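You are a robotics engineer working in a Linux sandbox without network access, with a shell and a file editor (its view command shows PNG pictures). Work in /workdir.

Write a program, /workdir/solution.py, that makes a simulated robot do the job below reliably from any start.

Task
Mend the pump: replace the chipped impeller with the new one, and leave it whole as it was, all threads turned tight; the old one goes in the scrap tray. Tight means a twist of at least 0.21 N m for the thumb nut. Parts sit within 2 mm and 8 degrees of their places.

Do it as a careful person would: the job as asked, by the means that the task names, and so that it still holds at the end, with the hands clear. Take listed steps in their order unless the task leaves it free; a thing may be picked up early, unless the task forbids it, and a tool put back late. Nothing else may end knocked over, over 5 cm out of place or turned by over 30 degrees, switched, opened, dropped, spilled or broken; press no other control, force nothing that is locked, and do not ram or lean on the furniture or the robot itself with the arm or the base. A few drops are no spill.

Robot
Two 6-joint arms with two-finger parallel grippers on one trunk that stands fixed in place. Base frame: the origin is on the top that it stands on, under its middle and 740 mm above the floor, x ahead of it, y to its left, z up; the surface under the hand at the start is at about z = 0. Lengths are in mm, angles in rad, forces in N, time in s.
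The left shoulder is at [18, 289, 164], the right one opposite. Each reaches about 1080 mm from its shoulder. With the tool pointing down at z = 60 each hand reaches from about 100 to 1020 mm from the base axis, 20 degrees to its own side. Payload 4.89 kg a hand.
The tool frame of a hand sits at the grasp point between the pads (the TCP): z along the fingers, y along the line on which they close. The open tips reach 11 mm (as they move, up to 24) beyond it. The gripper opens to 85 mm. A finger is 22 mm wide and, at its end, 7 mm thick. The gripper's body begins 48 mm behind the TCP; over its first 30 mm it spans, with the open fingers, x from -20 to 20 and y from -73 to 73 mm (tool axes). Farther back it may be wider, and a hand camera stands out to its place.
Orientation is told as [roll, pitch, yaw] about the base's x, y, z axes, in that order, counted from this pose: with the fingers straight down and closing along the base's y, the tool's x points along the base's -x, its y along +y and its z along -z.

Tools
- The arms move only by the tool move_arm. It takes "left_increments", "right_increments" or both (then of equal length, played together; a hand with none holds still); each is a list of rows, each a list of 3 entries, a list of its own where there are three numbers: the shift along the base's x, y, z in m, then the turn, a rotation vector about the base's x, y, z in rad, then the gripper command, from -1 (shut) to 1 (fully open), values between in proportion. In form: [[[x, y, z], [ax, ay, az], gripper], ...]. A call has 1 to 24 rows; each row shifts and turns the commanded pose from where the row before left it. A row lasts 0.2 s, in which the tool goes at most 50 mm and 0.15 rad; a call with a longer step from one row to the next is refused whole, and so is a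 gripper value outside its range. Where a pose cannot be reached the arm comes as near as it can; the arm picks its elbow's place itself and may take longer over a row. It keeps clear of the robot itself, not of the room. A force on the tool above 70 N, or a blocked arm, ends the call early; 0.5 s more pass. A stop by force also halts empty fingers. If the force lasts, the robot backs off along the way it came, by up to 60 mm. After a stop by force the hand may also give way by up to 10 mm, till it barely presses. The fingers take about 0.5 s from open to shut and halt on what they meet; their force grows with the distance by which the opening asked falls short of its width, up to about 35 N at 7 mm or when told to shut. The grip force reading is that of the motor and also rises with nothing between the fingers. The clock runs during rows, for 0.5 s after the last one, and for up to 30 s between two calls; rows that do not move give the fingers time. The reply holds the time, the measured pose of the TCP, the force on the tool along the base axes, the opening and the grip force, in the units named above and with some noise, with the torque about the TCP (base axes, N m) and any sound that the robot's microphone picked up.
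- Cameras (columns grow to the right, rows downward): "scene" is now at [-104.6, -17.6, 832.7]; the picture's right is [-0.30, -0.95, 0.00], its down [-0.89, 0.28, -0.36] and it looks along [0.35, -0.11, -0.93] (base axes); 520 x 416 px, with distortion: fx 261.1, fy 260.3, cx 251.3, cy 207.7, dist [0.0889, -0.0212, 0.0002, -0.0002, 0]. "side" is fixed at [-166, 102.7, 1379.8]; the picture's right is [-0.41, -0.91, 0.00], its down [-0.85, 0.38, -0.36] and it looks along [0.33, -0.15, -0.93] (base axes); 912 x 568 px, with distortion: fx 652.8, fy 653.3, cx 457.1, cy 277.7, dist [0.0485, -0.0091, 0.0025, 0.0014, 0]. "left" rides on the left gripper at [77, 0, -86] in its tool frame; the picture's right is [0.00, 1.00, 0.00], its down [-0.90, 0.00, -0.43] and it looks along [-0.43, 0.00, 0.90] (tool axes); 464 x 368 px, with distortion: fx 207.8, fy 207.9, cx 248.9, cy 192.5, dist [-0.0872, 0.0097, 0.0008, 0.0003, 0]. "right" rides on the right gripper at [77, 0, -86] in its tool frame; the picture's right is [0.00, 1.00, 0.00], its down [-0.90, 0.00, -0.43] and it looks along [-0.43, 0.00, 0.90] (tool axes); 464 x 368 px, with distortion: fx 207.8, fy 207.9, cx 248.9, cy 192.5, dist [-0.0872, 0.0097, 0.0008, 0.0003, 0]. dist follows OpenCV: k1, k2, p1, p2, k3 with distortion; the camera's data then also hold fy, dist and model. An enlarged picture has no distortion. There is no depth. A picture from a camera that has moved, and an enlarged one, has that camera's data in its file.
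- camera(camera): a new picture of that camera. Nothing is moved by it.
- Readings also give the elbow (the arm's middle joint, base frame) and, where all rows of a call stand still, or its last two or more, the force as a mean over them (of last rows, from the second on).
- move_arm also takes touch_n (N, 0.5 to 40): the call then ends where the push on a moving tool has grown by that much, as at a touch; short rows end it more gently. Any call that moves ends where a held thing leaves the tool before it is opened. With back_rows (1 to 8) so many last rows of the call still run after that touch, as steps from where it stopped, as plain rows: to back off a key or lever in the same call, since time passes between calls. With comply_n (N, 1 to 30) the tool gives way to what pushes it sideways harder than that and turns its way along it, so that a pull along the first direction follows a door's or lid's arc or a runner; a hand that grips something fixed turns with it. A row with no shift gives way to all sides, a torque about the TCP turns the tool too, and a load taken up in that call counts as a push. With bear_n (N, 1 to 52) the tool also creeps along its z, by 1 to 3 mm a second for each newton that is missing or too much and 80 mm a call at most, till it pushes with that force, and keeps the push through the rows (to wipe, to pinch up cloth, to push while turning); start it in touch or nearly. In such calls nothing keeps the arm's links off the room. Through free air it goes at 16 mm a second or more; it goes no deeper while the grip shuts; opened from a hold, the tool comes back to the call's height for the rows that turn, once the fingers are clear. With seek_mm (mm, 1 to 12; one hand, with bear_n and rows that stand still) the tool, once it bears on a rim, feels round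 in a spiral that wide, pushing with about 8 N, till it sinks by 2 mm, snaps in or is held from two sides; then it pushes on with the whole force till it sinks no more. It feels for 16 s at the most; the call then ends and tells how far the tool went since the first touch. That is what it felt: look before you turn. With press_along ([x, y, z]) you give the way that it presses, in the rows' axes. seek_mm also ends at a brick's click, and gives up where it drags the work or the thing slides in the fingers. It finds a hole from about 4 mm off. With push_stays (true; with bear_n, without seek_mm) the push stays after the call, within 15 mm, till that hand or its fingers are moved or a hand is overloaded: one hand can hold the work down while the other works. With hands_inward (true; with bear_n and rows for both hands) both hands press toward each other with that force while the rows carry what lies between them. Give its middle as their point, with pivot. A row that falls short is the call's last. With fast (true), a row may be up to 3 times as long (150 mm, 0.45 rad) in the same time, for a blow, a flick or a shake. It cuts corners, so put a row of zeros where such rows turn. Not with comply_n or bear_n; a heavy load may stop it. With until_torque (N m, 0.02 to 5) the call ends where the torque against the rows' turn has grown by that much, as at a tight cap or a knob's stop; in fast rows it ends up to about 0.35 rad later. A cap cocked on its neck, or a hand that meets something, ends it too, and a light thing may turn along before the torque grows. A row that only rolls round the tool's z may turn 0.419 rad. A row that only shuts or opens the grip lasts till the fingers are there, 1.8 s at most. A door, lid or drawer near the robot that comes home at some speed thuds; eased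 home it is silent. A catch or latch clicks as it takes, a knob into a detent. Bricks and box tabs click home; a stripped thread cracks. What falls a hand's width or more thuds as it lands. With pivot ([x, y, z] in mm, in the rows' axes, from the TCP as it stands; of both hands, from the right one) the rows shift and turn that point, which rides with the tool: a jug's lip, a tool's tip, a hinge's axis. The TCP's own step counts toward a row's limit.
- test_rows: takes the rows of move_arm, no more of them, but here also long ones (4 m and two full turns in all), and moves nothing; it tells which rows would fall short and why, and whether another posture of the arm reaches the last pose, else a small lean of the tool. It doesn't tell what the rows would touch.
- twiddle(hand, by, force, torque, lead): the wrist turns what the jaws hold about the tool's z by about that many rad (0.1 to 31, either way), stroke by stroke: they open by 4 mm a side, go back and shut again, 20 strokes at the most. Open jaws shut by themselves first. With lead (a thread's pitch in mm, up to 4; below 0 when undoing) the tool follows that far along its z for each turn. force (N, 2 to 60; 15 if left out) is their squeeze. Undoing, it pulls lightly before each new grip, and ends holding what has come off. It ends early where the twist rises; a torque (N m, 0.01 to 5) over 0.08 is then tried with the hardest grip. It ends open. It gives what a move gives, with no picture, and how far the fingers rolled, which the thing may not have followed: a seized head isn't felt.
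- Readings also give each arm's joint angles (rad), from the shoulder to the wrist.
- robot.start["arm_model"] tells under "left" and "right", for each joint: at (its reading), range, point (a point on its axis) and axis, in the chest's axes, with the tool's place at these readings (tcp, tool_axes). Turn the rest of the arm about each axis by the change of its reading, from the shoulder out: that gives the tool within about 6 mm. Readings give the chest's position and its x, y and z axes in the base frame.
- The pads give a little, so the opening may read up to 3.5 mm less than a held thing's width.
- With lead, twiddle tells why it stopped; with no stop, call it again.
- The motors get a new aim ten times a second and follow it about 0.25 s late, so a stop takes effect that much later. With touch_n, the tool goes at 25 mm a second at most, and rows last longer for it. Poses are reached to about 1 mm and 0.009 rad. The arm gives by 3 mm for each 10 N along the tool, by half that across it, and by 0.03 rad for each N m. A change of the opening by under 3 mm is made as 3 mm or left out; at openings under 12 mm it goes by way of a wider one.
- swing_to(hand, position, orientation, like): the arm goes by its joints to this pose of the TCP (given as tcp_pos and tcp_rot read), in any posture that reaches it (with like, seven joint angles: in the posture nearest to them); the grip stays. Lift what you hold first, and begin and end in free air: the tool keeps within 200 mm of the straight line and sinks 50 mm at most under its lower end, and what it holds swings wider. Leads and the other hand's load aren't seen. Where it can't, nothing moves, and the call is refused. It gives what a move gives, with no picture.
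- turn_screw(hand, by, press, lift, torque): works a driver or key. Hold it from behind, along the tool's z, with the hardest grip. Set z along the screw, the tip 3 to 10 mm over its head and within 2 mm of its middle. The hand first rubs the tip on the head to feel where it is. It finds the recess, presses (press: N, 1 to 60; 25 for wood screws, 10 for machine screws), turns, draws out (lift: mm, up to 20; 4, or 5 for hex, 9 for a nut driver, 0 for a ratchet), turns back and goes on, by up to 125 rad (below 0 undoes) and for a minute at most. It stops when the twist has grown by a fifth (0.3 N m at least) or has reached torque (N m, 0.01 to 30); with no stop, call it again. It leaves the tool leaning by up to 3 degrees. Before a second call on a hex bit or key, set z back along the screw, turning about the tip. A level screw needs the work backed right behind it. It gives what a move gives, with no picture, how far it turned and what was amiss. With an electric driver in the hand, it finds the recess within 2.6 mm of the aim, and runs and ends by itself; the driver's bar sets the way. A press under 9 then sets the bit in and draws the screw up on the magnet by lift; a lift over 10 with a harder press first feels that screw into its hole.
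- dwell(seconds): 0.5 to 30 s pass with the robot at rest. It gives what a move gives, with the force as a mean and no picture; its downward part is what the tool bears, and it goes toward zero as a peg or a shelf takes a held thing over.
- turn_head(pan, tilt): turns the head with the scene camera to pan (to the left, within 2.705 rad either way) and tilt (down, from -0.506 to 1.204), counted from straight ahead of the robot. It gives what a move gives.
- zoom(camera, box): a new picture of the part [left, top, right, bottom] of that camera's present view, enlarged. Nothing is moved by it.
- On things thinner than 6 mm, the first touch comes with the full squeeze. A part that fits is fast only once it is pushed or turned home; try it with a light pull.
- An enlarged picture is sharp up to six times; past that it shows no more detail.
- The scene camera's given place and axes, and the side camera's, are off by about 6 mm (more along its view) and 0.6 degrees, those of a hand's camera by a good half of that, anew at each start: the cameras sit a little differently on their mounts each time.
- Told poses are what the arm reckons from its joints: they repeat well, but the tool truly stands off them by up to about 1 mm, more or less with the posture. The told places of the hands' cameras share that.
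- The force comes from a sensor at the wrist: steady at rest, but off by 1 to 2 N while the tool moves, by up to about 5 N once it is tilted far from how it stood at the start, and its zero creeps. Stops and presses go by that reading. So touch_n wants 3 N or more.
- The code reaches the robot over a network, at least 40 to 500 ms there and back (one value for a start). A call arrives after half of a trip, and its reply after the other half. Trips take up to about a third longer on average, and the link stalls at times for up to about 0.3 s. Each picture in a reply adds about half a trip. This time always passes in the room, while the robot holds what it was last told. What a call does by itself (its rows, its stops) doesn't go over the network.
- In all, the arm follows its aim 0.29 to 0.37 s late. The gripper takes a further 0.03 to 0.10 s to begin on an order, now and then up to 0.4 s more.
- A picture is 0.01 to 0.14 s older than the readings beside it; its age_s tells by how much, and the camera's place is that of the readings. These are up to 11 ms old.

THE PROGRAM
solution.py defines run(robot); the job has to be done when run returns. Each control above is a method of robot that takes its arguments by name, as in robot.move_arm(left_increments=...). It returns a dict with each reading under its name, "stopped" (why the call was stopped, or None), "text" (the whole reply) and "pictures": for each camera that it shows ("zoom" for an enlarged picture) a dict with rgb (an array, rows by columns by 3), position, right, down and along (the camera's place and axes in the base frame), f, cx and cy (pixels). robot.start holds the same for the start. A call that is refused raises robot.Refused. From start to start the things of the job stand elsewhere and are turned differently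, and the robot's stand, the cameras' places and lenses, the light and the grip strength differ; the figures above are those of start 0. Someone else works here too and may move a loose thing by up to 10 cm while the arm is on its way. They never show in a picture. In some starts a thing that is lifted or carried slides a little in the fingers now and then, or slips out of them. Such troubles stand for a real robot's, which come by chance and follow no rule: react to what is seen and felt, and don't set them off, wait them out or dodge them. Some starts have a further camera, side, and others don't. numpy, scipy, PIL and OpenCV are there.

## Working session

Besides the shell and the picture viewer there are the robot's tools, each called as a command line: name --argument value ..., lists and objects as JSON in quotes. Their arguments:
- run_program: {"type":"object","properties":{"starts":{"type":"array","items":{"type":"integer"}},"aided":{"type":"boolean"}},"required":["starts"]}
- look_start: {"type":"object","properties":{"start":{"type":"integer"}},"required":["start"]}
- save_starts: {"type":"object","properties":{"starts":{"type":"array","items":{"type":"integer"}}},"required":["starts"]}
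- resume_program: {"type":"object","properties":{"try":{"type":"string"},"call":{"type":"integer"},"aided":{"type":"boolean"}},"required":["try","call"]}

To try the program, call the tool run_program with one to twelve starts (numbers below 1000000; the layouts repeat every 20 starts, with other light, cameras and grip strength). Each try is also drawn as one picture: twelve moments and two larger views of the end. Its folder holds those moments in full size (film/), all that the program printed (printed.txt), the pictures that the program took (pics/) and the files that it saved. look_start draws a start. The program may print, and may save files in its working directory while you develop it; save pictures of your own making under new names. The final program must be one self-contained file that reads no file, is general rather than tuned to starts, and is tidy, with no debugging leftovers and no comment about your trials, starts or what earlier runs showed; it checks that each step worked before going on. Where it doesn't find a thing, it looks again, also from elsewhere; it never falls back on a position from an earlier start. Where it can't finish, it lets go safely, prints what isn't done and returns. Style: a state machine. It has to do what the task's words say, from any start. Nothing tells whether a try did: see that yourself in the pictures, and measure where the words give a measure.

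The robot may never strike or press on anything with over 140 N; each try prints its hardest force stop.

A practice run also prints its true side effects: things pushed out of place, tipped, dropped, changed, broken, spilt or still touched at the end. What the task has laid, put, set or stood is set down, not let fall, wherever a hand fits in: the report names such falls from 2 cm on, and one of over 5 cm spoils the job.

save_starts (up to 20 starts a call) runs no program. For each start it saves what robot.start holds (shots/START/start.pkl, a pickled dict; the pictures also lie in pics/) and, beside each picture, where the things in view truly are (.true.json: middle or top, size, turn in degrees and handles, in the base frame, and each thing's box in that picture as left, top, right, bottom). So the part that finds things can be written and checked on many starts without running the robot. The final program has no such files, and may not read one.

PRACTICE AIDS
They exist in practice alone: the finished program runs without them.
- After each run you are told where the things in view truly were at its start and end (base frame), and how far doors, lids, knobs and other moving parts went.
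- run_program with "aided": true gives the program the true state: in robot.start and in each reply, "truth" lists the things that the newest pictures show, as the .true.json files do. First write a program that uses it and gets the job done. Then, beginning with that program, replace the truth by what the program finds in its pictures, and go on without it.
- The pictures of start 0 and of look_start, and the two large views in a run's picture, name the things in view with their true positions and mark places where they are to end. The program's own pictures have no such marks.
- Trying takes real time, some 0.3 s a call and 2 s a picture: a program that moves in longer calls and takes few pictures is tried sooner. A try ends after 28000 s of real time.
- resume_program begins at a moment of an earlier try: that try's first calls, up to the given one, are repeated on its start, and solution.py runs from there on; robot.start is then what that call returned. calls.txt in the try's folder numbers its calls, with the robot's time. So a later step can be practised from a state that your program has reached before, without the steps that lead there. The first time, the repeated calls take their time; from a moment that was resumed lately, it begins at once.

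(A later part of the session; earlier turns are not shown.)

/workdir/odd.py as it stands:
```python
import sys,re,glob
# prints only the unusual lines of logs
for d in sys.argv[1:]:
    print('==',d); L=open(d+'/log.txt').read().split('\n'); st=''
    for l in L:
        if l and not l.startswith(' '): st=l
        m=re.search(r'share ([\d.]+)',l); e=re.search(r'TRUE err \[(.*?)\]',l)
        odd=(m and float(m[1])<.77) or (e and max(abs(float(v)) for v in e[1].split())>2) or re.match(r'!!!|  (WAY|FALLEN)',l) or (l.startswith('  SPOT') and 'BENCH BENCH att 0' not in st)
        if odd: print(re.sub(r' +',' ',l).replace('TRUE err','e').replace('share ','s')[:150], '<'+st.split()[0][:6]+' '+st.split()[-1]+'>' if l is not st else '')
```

run_program --starts '[40,41,42,51,52,53]' --aided true

```text
start 40: the program ran to its end; ended at 684 s after 475 calls; force stops 0; side effects: none; picture: runs/026_start40/film.png
truly, at the start (base frame, mm): new impeller middle [125.0, 156.0, 16.0], turned -28.0 degrees; fluff strainer middle [261.0, 27.0, 91.0], turned -85.0 degrees; pump cover middle [261.0, 27.0, 108.0], turned -85.0 degrees; thumb nut middle [256.0, 80.0, 104.0], turned -85.0 degrees; thumb nut middle [266.0, -27.0, 104.0], turned -85.0 degrees; chipped impeller middle [261.0, 27.0, 80.0], turned -85.0 degrees; pump scrap top [268.0, -287.0, 4.0], turned -120.0 degrees; pump leaflet middle [513.0, 126.0, 133.0], turned -76.0 degrees
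truly, at the end (base frame, mm): new impeller middle [262.0, 27.0, 80.0], turned 5.0 degrees; fluff strainer middle [262.0, 26.0, 91.0], turned -83.0 degrees; pump cover middle [262.0, 27.0, 108.0], turned -84.0 degrees; thumb nut middle [256.0, 80.0, 104.0], turned -180.0 degrees; thumb nut middle [266.0, -27.0, 104.0], turned -177.0 degrees; chipped impeller middle [268.0, -294.0, 20.0], turned -90.0 degrees; pump scrap top [268.0, -287.0, 4.0], turned -120.0 degrees; pump leaflet middle [513.0, 126.0, 133.0], turned -76.0 degrees
SET_DOWN: the chipped impeller has shifted in the fingers

start 41: the program ran to its end; ended at 748 s after 461 calls; force stops 0; side effects: none; picture: runs/026_start41/film.png
truly, at the start (base frame, mm): new impeller middle [174.0, 191.0, 16.0], turned -177.0 degrees; pump cover middle [239.0, 47.0, 108.0], turned -86.0 degrees; thumb nut middle [235.0, 101.0, 104.0], turned -86.0 degrees; thumb nut middle [243.0, -7.0, 104.0], turned -86.0 degrees; chipped impeller middle [239.0, 47.0, 80.0], turned -86.0 degrees; pump scrap top [176.0, -125.0, 4.0], turned -6.0 degrees; pump leaflet middle [540.0, 15.0, 133.0], turned -98.0 degrees
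truly, at the end (base frame, mm): new impeller middle [239.0, 47.0, 80.0], turned -176.0 degrees; pump cover middle [240.0, 47.0, 108.0], turned -86.0 degrees; thumb nut middle [235.0, 101.0, 104.0], turned 156.0 degrees; thumb nut middle [243.0, -7.0, 104.0], turned 177.0 degrees; chipped impeller middle [199.0, -118.0, 20.0], turned 90.0 degrees; pump scrap top [176.0, -125.0, 4.0], turned -6.0 degrees; pump leaflet middle [540.0, 15.0, 133.0], turned -98.0 degrees; scrap tray middle [176.0, -125.0, 14.0], turned -6.0 degrees

start 42: the program ran to its end; ended at 748 s after 464 calls; force stops 0; side effects: none; picture: runs/026_start42/film.png
truly, at the start (base frame, mm): new impeller middle [196.0, -66.0, 16.0], turned 97.0 degrees; fluff strainer middle [298.0, -6.0, 91.0], turned -94.0 degrees; pump cover middle [298.0, -6.0, 108.0], turned -94.0 degrees; thumb nut middle [302.0, 48.0, 104.0], turned -94.0 degrees; thumb nut middle [294.0, -60.0, 104.0], turned -94.0 degrees; pump scrap top [273.0, -241.0, 4.0], turned -62.0 degrees; pump leaflet middle [549.0, -43.0, 133.0], turned -103.0 degrees; scrap tray middle [273.0, -241.0, 14.0], turned -62.0 degrees
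truly, at the end (base frame, mm): new impeller middle [298.0, -6.0, 79.0], turned 86.0 degrees; fluff strainer middle [298.0, -6.0, 91.0], turned -94.0 degrees; pump cover middle [298.0, -6.0, 108.0], turned -94.0 degrees; thumb nut middle [302.0, 48.0, 104.0], turned 169.0 degrees; thumb nut middle [294.0, -60.0, 104.0], turned -106.0 degrees; chipped impeller middle [274.0, -242.0, 20.0], turned -90.0 degrees; pump scrap top [273.0, -241.0, 4.0], turned -62.0 degrees; pump leaflet middle [549.0, -43.0, 133.0], turned -103.0 degrees

start 51: the program ran to its end; ended at 792 s after 546 calls; force stops 0; side effects: none; picture: runs/026_start51/film.png
truly, at the start (base frame, mm): new impeller middle [234.0, 354.0, 16.0], turned -87.0 degrees; fluff strainer middle [230.0, 150.0, 91.0], turned -88.0 degrees; pump cover middle [230.0, 150.0, 108.0], turned -88.0 degrees; thumb nut middle [228.0, 204.0, 104.0], turned -88.0 degrees; thumb nut middle [232.0, 96.0, 104.0], turned -88.0 degrees; chipped impeller middle [230.0, 150.0, 80.0], turned -88.0 degrees; pump scrap top [360.0, 159.0, 4.0], turned 74.0 degrees; pump leaflet middle [546.0, 215.0, 133.0], turned -89.0 degrees; scrap tray middle [360.0, 159.0, 14.0], turned 74.0 degrees
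truly, at the end (base frame, mm): new impeller middle [230.0, 151.0, 79.0], turned 2.0 degrees; pump cover middle [230.0, 151.0, 108.0], turned -88.0 degrees; thumb nut middle [228.0, 204.0, 104.0], turned 168.0 degrees; thumb nut middle [232.0, 96.0, 104.0], turned 152.0 degrees; chipped impeller middle [360.0, 159.0, 20.0], turned -90.0 degrees; pump scrap top [360.0, 159.0, 4.0], turned 74.0 degrees; scrap tray middle [360.0, 159.0, 14.0], turned 74.0 degrees
GRASP: the right thumb nut is no longer where it was

start 52: the program ran to its end; ended at 845 s after 464 calls; force stops 0; side effects: none; picture: runs/026_start52/film.png
truly, at the start (base frame, mm): new impeller middle [394.0, 32.0, 16.0], turned 109.0 degrees; fluff strainer middle [281.0, -24.0, 91.0], turned -91.0 degrees; pump cover middle [281.0, -24.0, 108.0], turned -91.0 degrees; thumb nut middle [282.0, 30.0, 104.0], turned -91.0 degrees; thumb nut middle [279.0, -78.0, 104.0], turned -91.0 degrees; chipped impeller middle [281.0, -24.0, 80.0], turned -91.0 degrees; pump scrap top [442.0, -322.0, 4.0], turned -128.0 degrees; pump leaflet middle [573.0, 0.0, 133.0], turned -102.0 degrees; scrap tray middle [442.0, -322.0, 14.0], turned -128.0 degrees
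truly, at the end (base frame, mm): new impeller middle [281.0, -24.0, 79.0], turned 89.0 degrees; fluff strainer middle [280.0, -25.0, 91.0], turned -91.0 degrees; pump cover middle [281.0, -24.0, 108.0], turned -92.0 degrees; thumb nut middle [282.0, 30.0, 104.0], turned 173.0 degrees; thumb nut middle [279.0, -78.0, 104.0], turned -101.0 degrees; chipped impeller middle [442.0, -323.0, 20.0], turned -90.0 degrees; pump scrap top [442.0, -322.0, 4.0], turned -128.0 degrees; pump leaflet middle [573.0, 0.0, 133.0], turned -102.0 degrees

start 53: the program ran to its end; ended at 757 s after 471 calls; force stops 0; side effects: none; picture: runs/026_start53/film.png
truly, at the start (base frame, mm): new impeller middle [144.0, 254.0, 16.0], turned 80.0 degrees; pump cover middle [169.0, 65.0, 108.0], turned -87.0 degrees; thumb nut middle [166.0, 119.0, 104.0], turned -87.0 degrees; thumb nut middle [172.0, 11.0, 104.0], turned -87.0 degrees; chipped impeller middle [169.0, 65.0, 80.0], turned -87.0 degrees; pump scrap top [188.0, -130.0, 4.0], turned -76.0 degrees; pump leaflet middle [484.0, 81.0, 133.0], turned -90.0 degrees
truly, at the end (base frame, mm): new impeller middle [169.0, 65.0, 80.0], turned 93.0 degrees; pump cover middle [169.0, 65.0, 108.0], turned -87.0 degrees; thumb nut middle [166.0, 119.0, 104.0], turned 169.0 degrees; thumb nut middle [172.0, 11.0, 104.0], turned 164.0 degrees; chipped impeller middle [198.0, -115.0, 20.0], turned 180.0 degrees; pump scrap top [188.0, -130.0, 4.0], turned -76.0 degrees; pump leaflet middle [484.0, 81.0, 133.0], turned -90.0 degrees; scrap tray middle [188.0, -130.0, 14.0], turned -76.0 degrees
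```

```bash
cd /workdir && python odd.py runs/026_*; grep -h "twid" runs/026_*/log.txt | cut -c1-420 | head -4
```

```text
== runs/026_start40
!!! TROUBLE @208 the chipped impeller has shifted in the fingers 
 SEE 307 cover [244.6 300.4 -0.0 y-0.2 t0.0] s0.76 1s e [-0.4 0.4 -0. ] y-90 t0 <LOCATE t405>
== runs/026_start41
 WAY [183.2 -79.0 195.0 y-90.0 t14.3] 0s <SET_DO t325>
 WAY [200.0 -118.0 46.8 y180.0 t7.2] 2s <SET_DO t325>
 WAY [161.3 -82.5 195.0 y-45.0 t14.3] 0s <LOCATE t348>
== runs/026_start42
== runs/026_start51
 SEE 332 thumb nut [133.7 84.6 0.0 y-0.0 t0.0] s0.04 0s e [ 72.7 -14.4 -0.2] y17 t180 <GRASP t442>
!!! TROUBLE @332 the right thumb nut is no longer where it was 
 SEE 339 thumb nut [133.1 107.7 27.5 y0.0 t180.0] s0.03 0s e [72.1 8.7 -0.3] y17 t180 <LOCATE t448>
 FALLEN 344 thumb nut [125.5 87.4 22.4 y180.0 t90.0] s0.00 spot [120.1 99.9 13.8] 1s e [ 50.8 -11.6 8.4] y17 t180 <LOCATE t448>
 SPOT [64.2 91.8 13.7] <LOCATE t448>
 FALLEN 364 thumb nut [61.6 98.7 28.0 y-3.6 t179.6] s0.92 spot [64.2 91.8 13.7] 2s e [ 0.5 -0.4 0.2] y17 t180 <LOCATE t448>
 WAY [67.0 105.7 29.2 y-127.7 t44.3] 0s <GRASP t480>
 WAY [262.8 300.0 29.5 y180.0 t28.6] 1s <SET_DO t493>
 SEE 384 thumb nut [272.3 294.1 0.0 y-23.6 t0.0] s0.54 0s e [10.3 -5.9 1.8] y-120 t67 <LOCATE t508>
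 FALLEN 389 thumb nut [249.9 300.1 6.4 y0.5 t65.4] s0.91 spot [274.7 299.4 16.4] 2s e [0.4 0. 0.2] y-120 t67 <LOCATE t508>
 WAY [273.8 300.0 30.8 y179.8 t36.7] 0s <GRASP t514>
 WAY [111.3 158.7 31.3 y135.0 t28.7] 0s <SET_DO t529>
== runs/026_start52
== runs/026_start53
 WAY [195.0 -185.3 195.0 y90.0 t14.3] 0s <SET_DO t322>
 WAY [198.4 -114.4 46.9 y-90.0 t7.2] 2s <SET_DO t322>
 WAY [191.5 -188.3 195.0 y90.0 t14.3] 0s <LOCATE t351>
 WAY [162.9 -82.8 195.0 y-45.0 t14.3] 0s <LOCATE t351>
    396 twid t555 0 {'by': 1.5, 'force': 30, 'torque': 0.3, 'lead': 1.0} [266.7, -27.1, 127.3] [0.003, -0.002, 0.646] F [1.5, -0.9, -0.5] Tz 0.0 w 40.7 0.0  fingers rolled: 0.017 | strokes: 2 | stopped: the twist at the wrist rose to the torque asked for
    464 twid t672 0 {'by': 1.5, 'force': 30, 'torque': 0.3, 'lead': 1.0} [256.0, 80.7, 127.2] [0.002, -0.001, 0.602] F [0.1, 1.0, -0.9] Tz -0.03 w 40.7 0.0  fingers rolled: 0.157 | strokes: 2 | stopped: the twist at the wrist rose to the torque asked for
    382 twid t607 0 {'by': 1.5, 'force': 30, 'torque': 0.3, 'lead': 1.0} [244.0, -6.0, 127.5] [-0.002, -0.004, 0.759] F [-0.7, -0.3, 0.0] Tz 0.01 w 41.3 0.0  fingers rolled: 0.0 | strokes: 2 | stopped: the twist at the wrist rose to the torque asked for
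    450 twid t735 0 {'by': 1.5, 'force': 30, 'torque': 0.3, 'lead': 1.0} [234.9, 101.3, 127.5] [0.0, 0.0, 0.522] F [-1.2, 0.7, -0.4] Tz -0.02 w 41.0 0.1  fingers rolled: 0.209 | strokes: 2 | stopped: the twist at the wrist rose to the torque asked for
```

run_program --starts '[54,55,56,57,58,59]' --aided true

```text
start 54: the program ran to its end; ended at 760 s after 462 calls; force stops 0; side effects: none; picture: runs/027_start54/film.png
truly, at the start (base frame, mm): new impeller middle [315.0, 86.0, 16.0], turned -112.0 degrees; pump cover middle [213.0, 2.0, 108.0], turned -85.0 degrees; thumb nut middle [209.0, 56.0, 104.0], turned -85.0 degrees; thumb nut middle [218.0, -52.0, 104.0], turned -85.0 degrees; chipped impeller middle [213.0, 2.0, 80.0], turned -85.0 degrees; pump scrap top [201.0, -180.0, 4.0], turned -71.0 degrees; pump leaflet middle [524.0, -41.0, 133.0], turned -75.0 degrees
truly, at the end (base frame, mm): new impeller middle [214.0, 2.0, 79.0], turned -85.0 degrees; pump cover middle [213.0, 2.0, 108.0], turned -85.0 degrees; thumb nut middle [209.0, 56.0, 104.0], turned 171.0 degrees; thumb nut middle [218.0, -52.0, 104.0], turned -147.0 degrees; chipped impeller middle [207.0, -188.0, 20.0], turned 45.0 degrees; pump scrap top [201.0, -180.0, 4.0], turned -71.0 degrees; pump leaflet middle [524.0, -41.0, 133.0], turned -75.0 degrees; scrap tray middle [201.0, -180.0, 14.0], turned -71.0 degrees

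start 55: the program ran to its end; ended at 780 s after 479 calls; force stops 0; side effects: none; picture: runs/027_start55/film.png
truly, at the start (base frame, mm): new impeller middle [255.0, -36.0, 16.0], turned 61.0 degrees; pump cover middle [291.0, 125.0, 108.0], turned -88.0 degrees; thumb nut middle [289.0, 178.0, 104.0], turned -88.0 degrees; thumb nut middle [293.0, 71.0, 104.0], turned -88.0 degrees; chipped impeller middle [291.0, 125.0, 80.0], turned -88.0 degrees; pump scrap top [242.0, -191.0, 4.0], turned -97.0 degrees; pump leaflet middle [554.0, 146.0, 133.0], turned -85.0 degrees; scrap tray middle [242.0, -191.0, 14.0], turned -97.0 degrees
truly, at the end (base frame, mm): new impeller middle [291.0, 125.0, 79.0], turned 92.0 degrees; pump cover middle [291.0, 125.0, 108.0], turned -88.0 degrees; thumb nut middle [289.0, 178.0, 104.0], turned 165.0 degrees; thumb nut middle [293.0, 71.0, 104.0], turned 170.0 degrees; chipped impeller middle [245.0, -193.0, 20.0], turned -90.0 degrees; pump scrap top [242.0, -191.0, 4.0], turned -97.0 degrees; pump leaflet middle [554.0, 146.0, 133.0], turned -85.0 degrees
SEAT: stopped in row 4 (right hand): the held thing left the tool

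start 56: the program ran to its end; ended at 909 s after 524 calls; force stops 1, the hardest at 422 N; side effects: none; picture: runs/027_start56/film.png
truly, at the start (base frame, mm): new impeller middle [87.0, 44.0, 16.0], turned 52.0 degrees; pump cover middle [209.0, 26.0, 108.0], turned -86.0 degrees; thumb nut middle [205.0, 80.0, 104.0], turned -86.0 degrees; thumb nut middle [212.0, -28.0, 104.0], turned -86.0 degrees; pump scrap top [143.0, -196.0, 4.0], turned -73.0 degrees; pump leaflet middle [477.0, 20.0, 133.0], turned -92.0 degrees
truly, at the end (base frame, mm): new impeller middle [208.0, 26.0, 80.0], turned -176.0 degrees; pump cover middle [208.0, 26.0, 108.0], turned -86.0 degrees; thumb nut middle [205.0, 80.0, 104.0], turned 175.0 degrees; thumb nut middle [212.0, -28.0, 104.0], turned 158.0 degrees; chipped impeller middle [152.0, -186.0, 20.0], turned 53.0 degrees; pump scrap top [143.0, -196.0, 4.0], turned -73.0 degrees; pump leaflet middle [477.0, 20.0, 133.0], turned -92.0 degrees
GAUGE: the cover is 2.5 mm off its seat
SEAT: the cover does not go onto its seat

start 57: the program ran to its end; ended at 763 s after 491 calls; force stops 0; side effects: none; picture: runs/027_start57/film.png
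truly, at the start (base frame, mm): new impeller middle [117.0, 264.0, 16.0], turned -66.0 degrees; pump cover middle [168.0, 96.0, 108.0], turned -92.0 degrees; thumb nut middle [170.0, 150.0, 104.0], turned -92.0 degrees; thumb nut middle [166.0, 42.0, 104.0], turned -92.0 degrees; chipped impeller middle [168.0, 96.0, 80.0], turned -92.0 degrees; pump scrap top [174.0, -114.0, 4.0], turned -85.0 degrees; pump leaflet middle [432.0, -25.0, 133.0], turned -87.0 degrees; scrap tray middle [174.0, -114.0, 14.0], turned -85.0 degrees
truly, at the end (base frame, mm): new impeller middle [168.0, 96.0, 80.0], turned 178.0 degrees; pump cover middle [169.0, 96.0, 108.0], turned -92.0 degrees; thumb nut middle [170.0, 150.0, 104.0], turned 150.0 degrees; thumb nut middle [166.0, 42.0, 104.0], turned 152.0 degrees; chipped impeller middle [181.0, -112.0, 20.0], turned -33.0 degrees; pump scrap top [174.0, -113.0, 4.0], turned -85.0 degrees; pump leaflet middle [432.0, -25.0, 133.0], turned -87.0 degrees; scrap tray middle [174.0, -113.0, 14.0], turned -85.0 degrees
GRASP: the new impeller is no longer where it was

start 58: the program ran to its end; ended at 775 s after 494 calls; force stops 0; side effects: none; picture: runs/027_start58/film.png
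truly, at the start (base frame, mm): new impeller middle [350.0, 103.0, 16.0], turned 123.0 degrees; fluff strainer middle [235.0, 94.0, 91.0], turned -95.0 degrees; pump cover middle [235.0, 94.0, 108.0], turned -95.0 degrees; thumb nut middle [239.0, 148.0, 104.0], turned -95.0 degrees; thumb nut middle [231.0, 40.0, 104.0], turned -95.0 degrees; chipped impeller middle [235.0, 94.0, 80.0], turned -95.0 degrees; pump scrap top [297.0, -162.0, 4.0], turned -55.0 degrees; pump leaflet middle [555.0, -26.0, 133.0], turned -95.0 degrees; scrap tray middle [297.0, -162.0, 14.0], turned -55.0 degrees
truly, at the end (base frame, mm): new impeller middle [235.0, 94.0, 79.0], turned 85.0 degrees; fluff strainer middle [235.0, 93.0, 91.0], turned -95.0 degrees; pump cover middle [235.0, 94.0, 108.0], turned -95.0 degrees; thumb nut middle [239.0, 148.0, 104.0], turned 146.0 degrees; thumb nut middle [231.0, 40.0, 104.0], turned 153.0 degrees; chipped impeller middle [299.0, -165.0, 20.0], turned -90.0 degrees; pump scrap top [297.0, -162.0, 4.0], turned -55.0 degrees; pump leaflet middle [555.0, -26.0, 133.0], turned -95.0 degrees; scrap tray middle [297.0, -162.0, 14.0], turned -55.0 degrees
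GRASP: the fingers missed the cover

start 59: the program ran to its end; ended at 733 s after 465 calls; force stops 0; side effects: none; picture: runs/027_start59/film.png
truly, at the start (base frame, mm): new impeller middle [432.0, -31.0, 16.0], turned -130.0 degrees; pump cover middle [320.0, 35.0, 108.0], turned -95.0 degrees; thumb nut middle [324.0, 89.0, 104.0], turned -95.0 degrees; thumb nut middle [315.0, -19.0, 104.0], turned -95.0 degrees; chipped impeller middle [320.0, 35.0, 80.0], turned -95.0 degrees; pump scrap top [222.0, -226.0, 4.0], turned -62.0 degrees; pump leaflet middle [647.0, -64.0, 133.0], turned -97.0 degrees; scrap tray middle [222.0, -226.0, 14.0], turned -62.0 degrees
truly, at the end (base frame, mm): new impeller middle [320.0, 36.0, 79.0], turned -95.0 degrees; pump cover middle [320.0, 36.0, 108.0], turned -95.0 degrees; thumb nut middle [324.0, 89.0, 104.0], turned 161.0 degrees; thumb nut middle [315.0, -19.0, 104.0], turned 161.0 degrees; chipped impeller middle [224.0, -228.0, 20.0], turned -90.0 degrees; pump scrap top [222.0, -226.0, 4.0], turned -62.0 degrees
```

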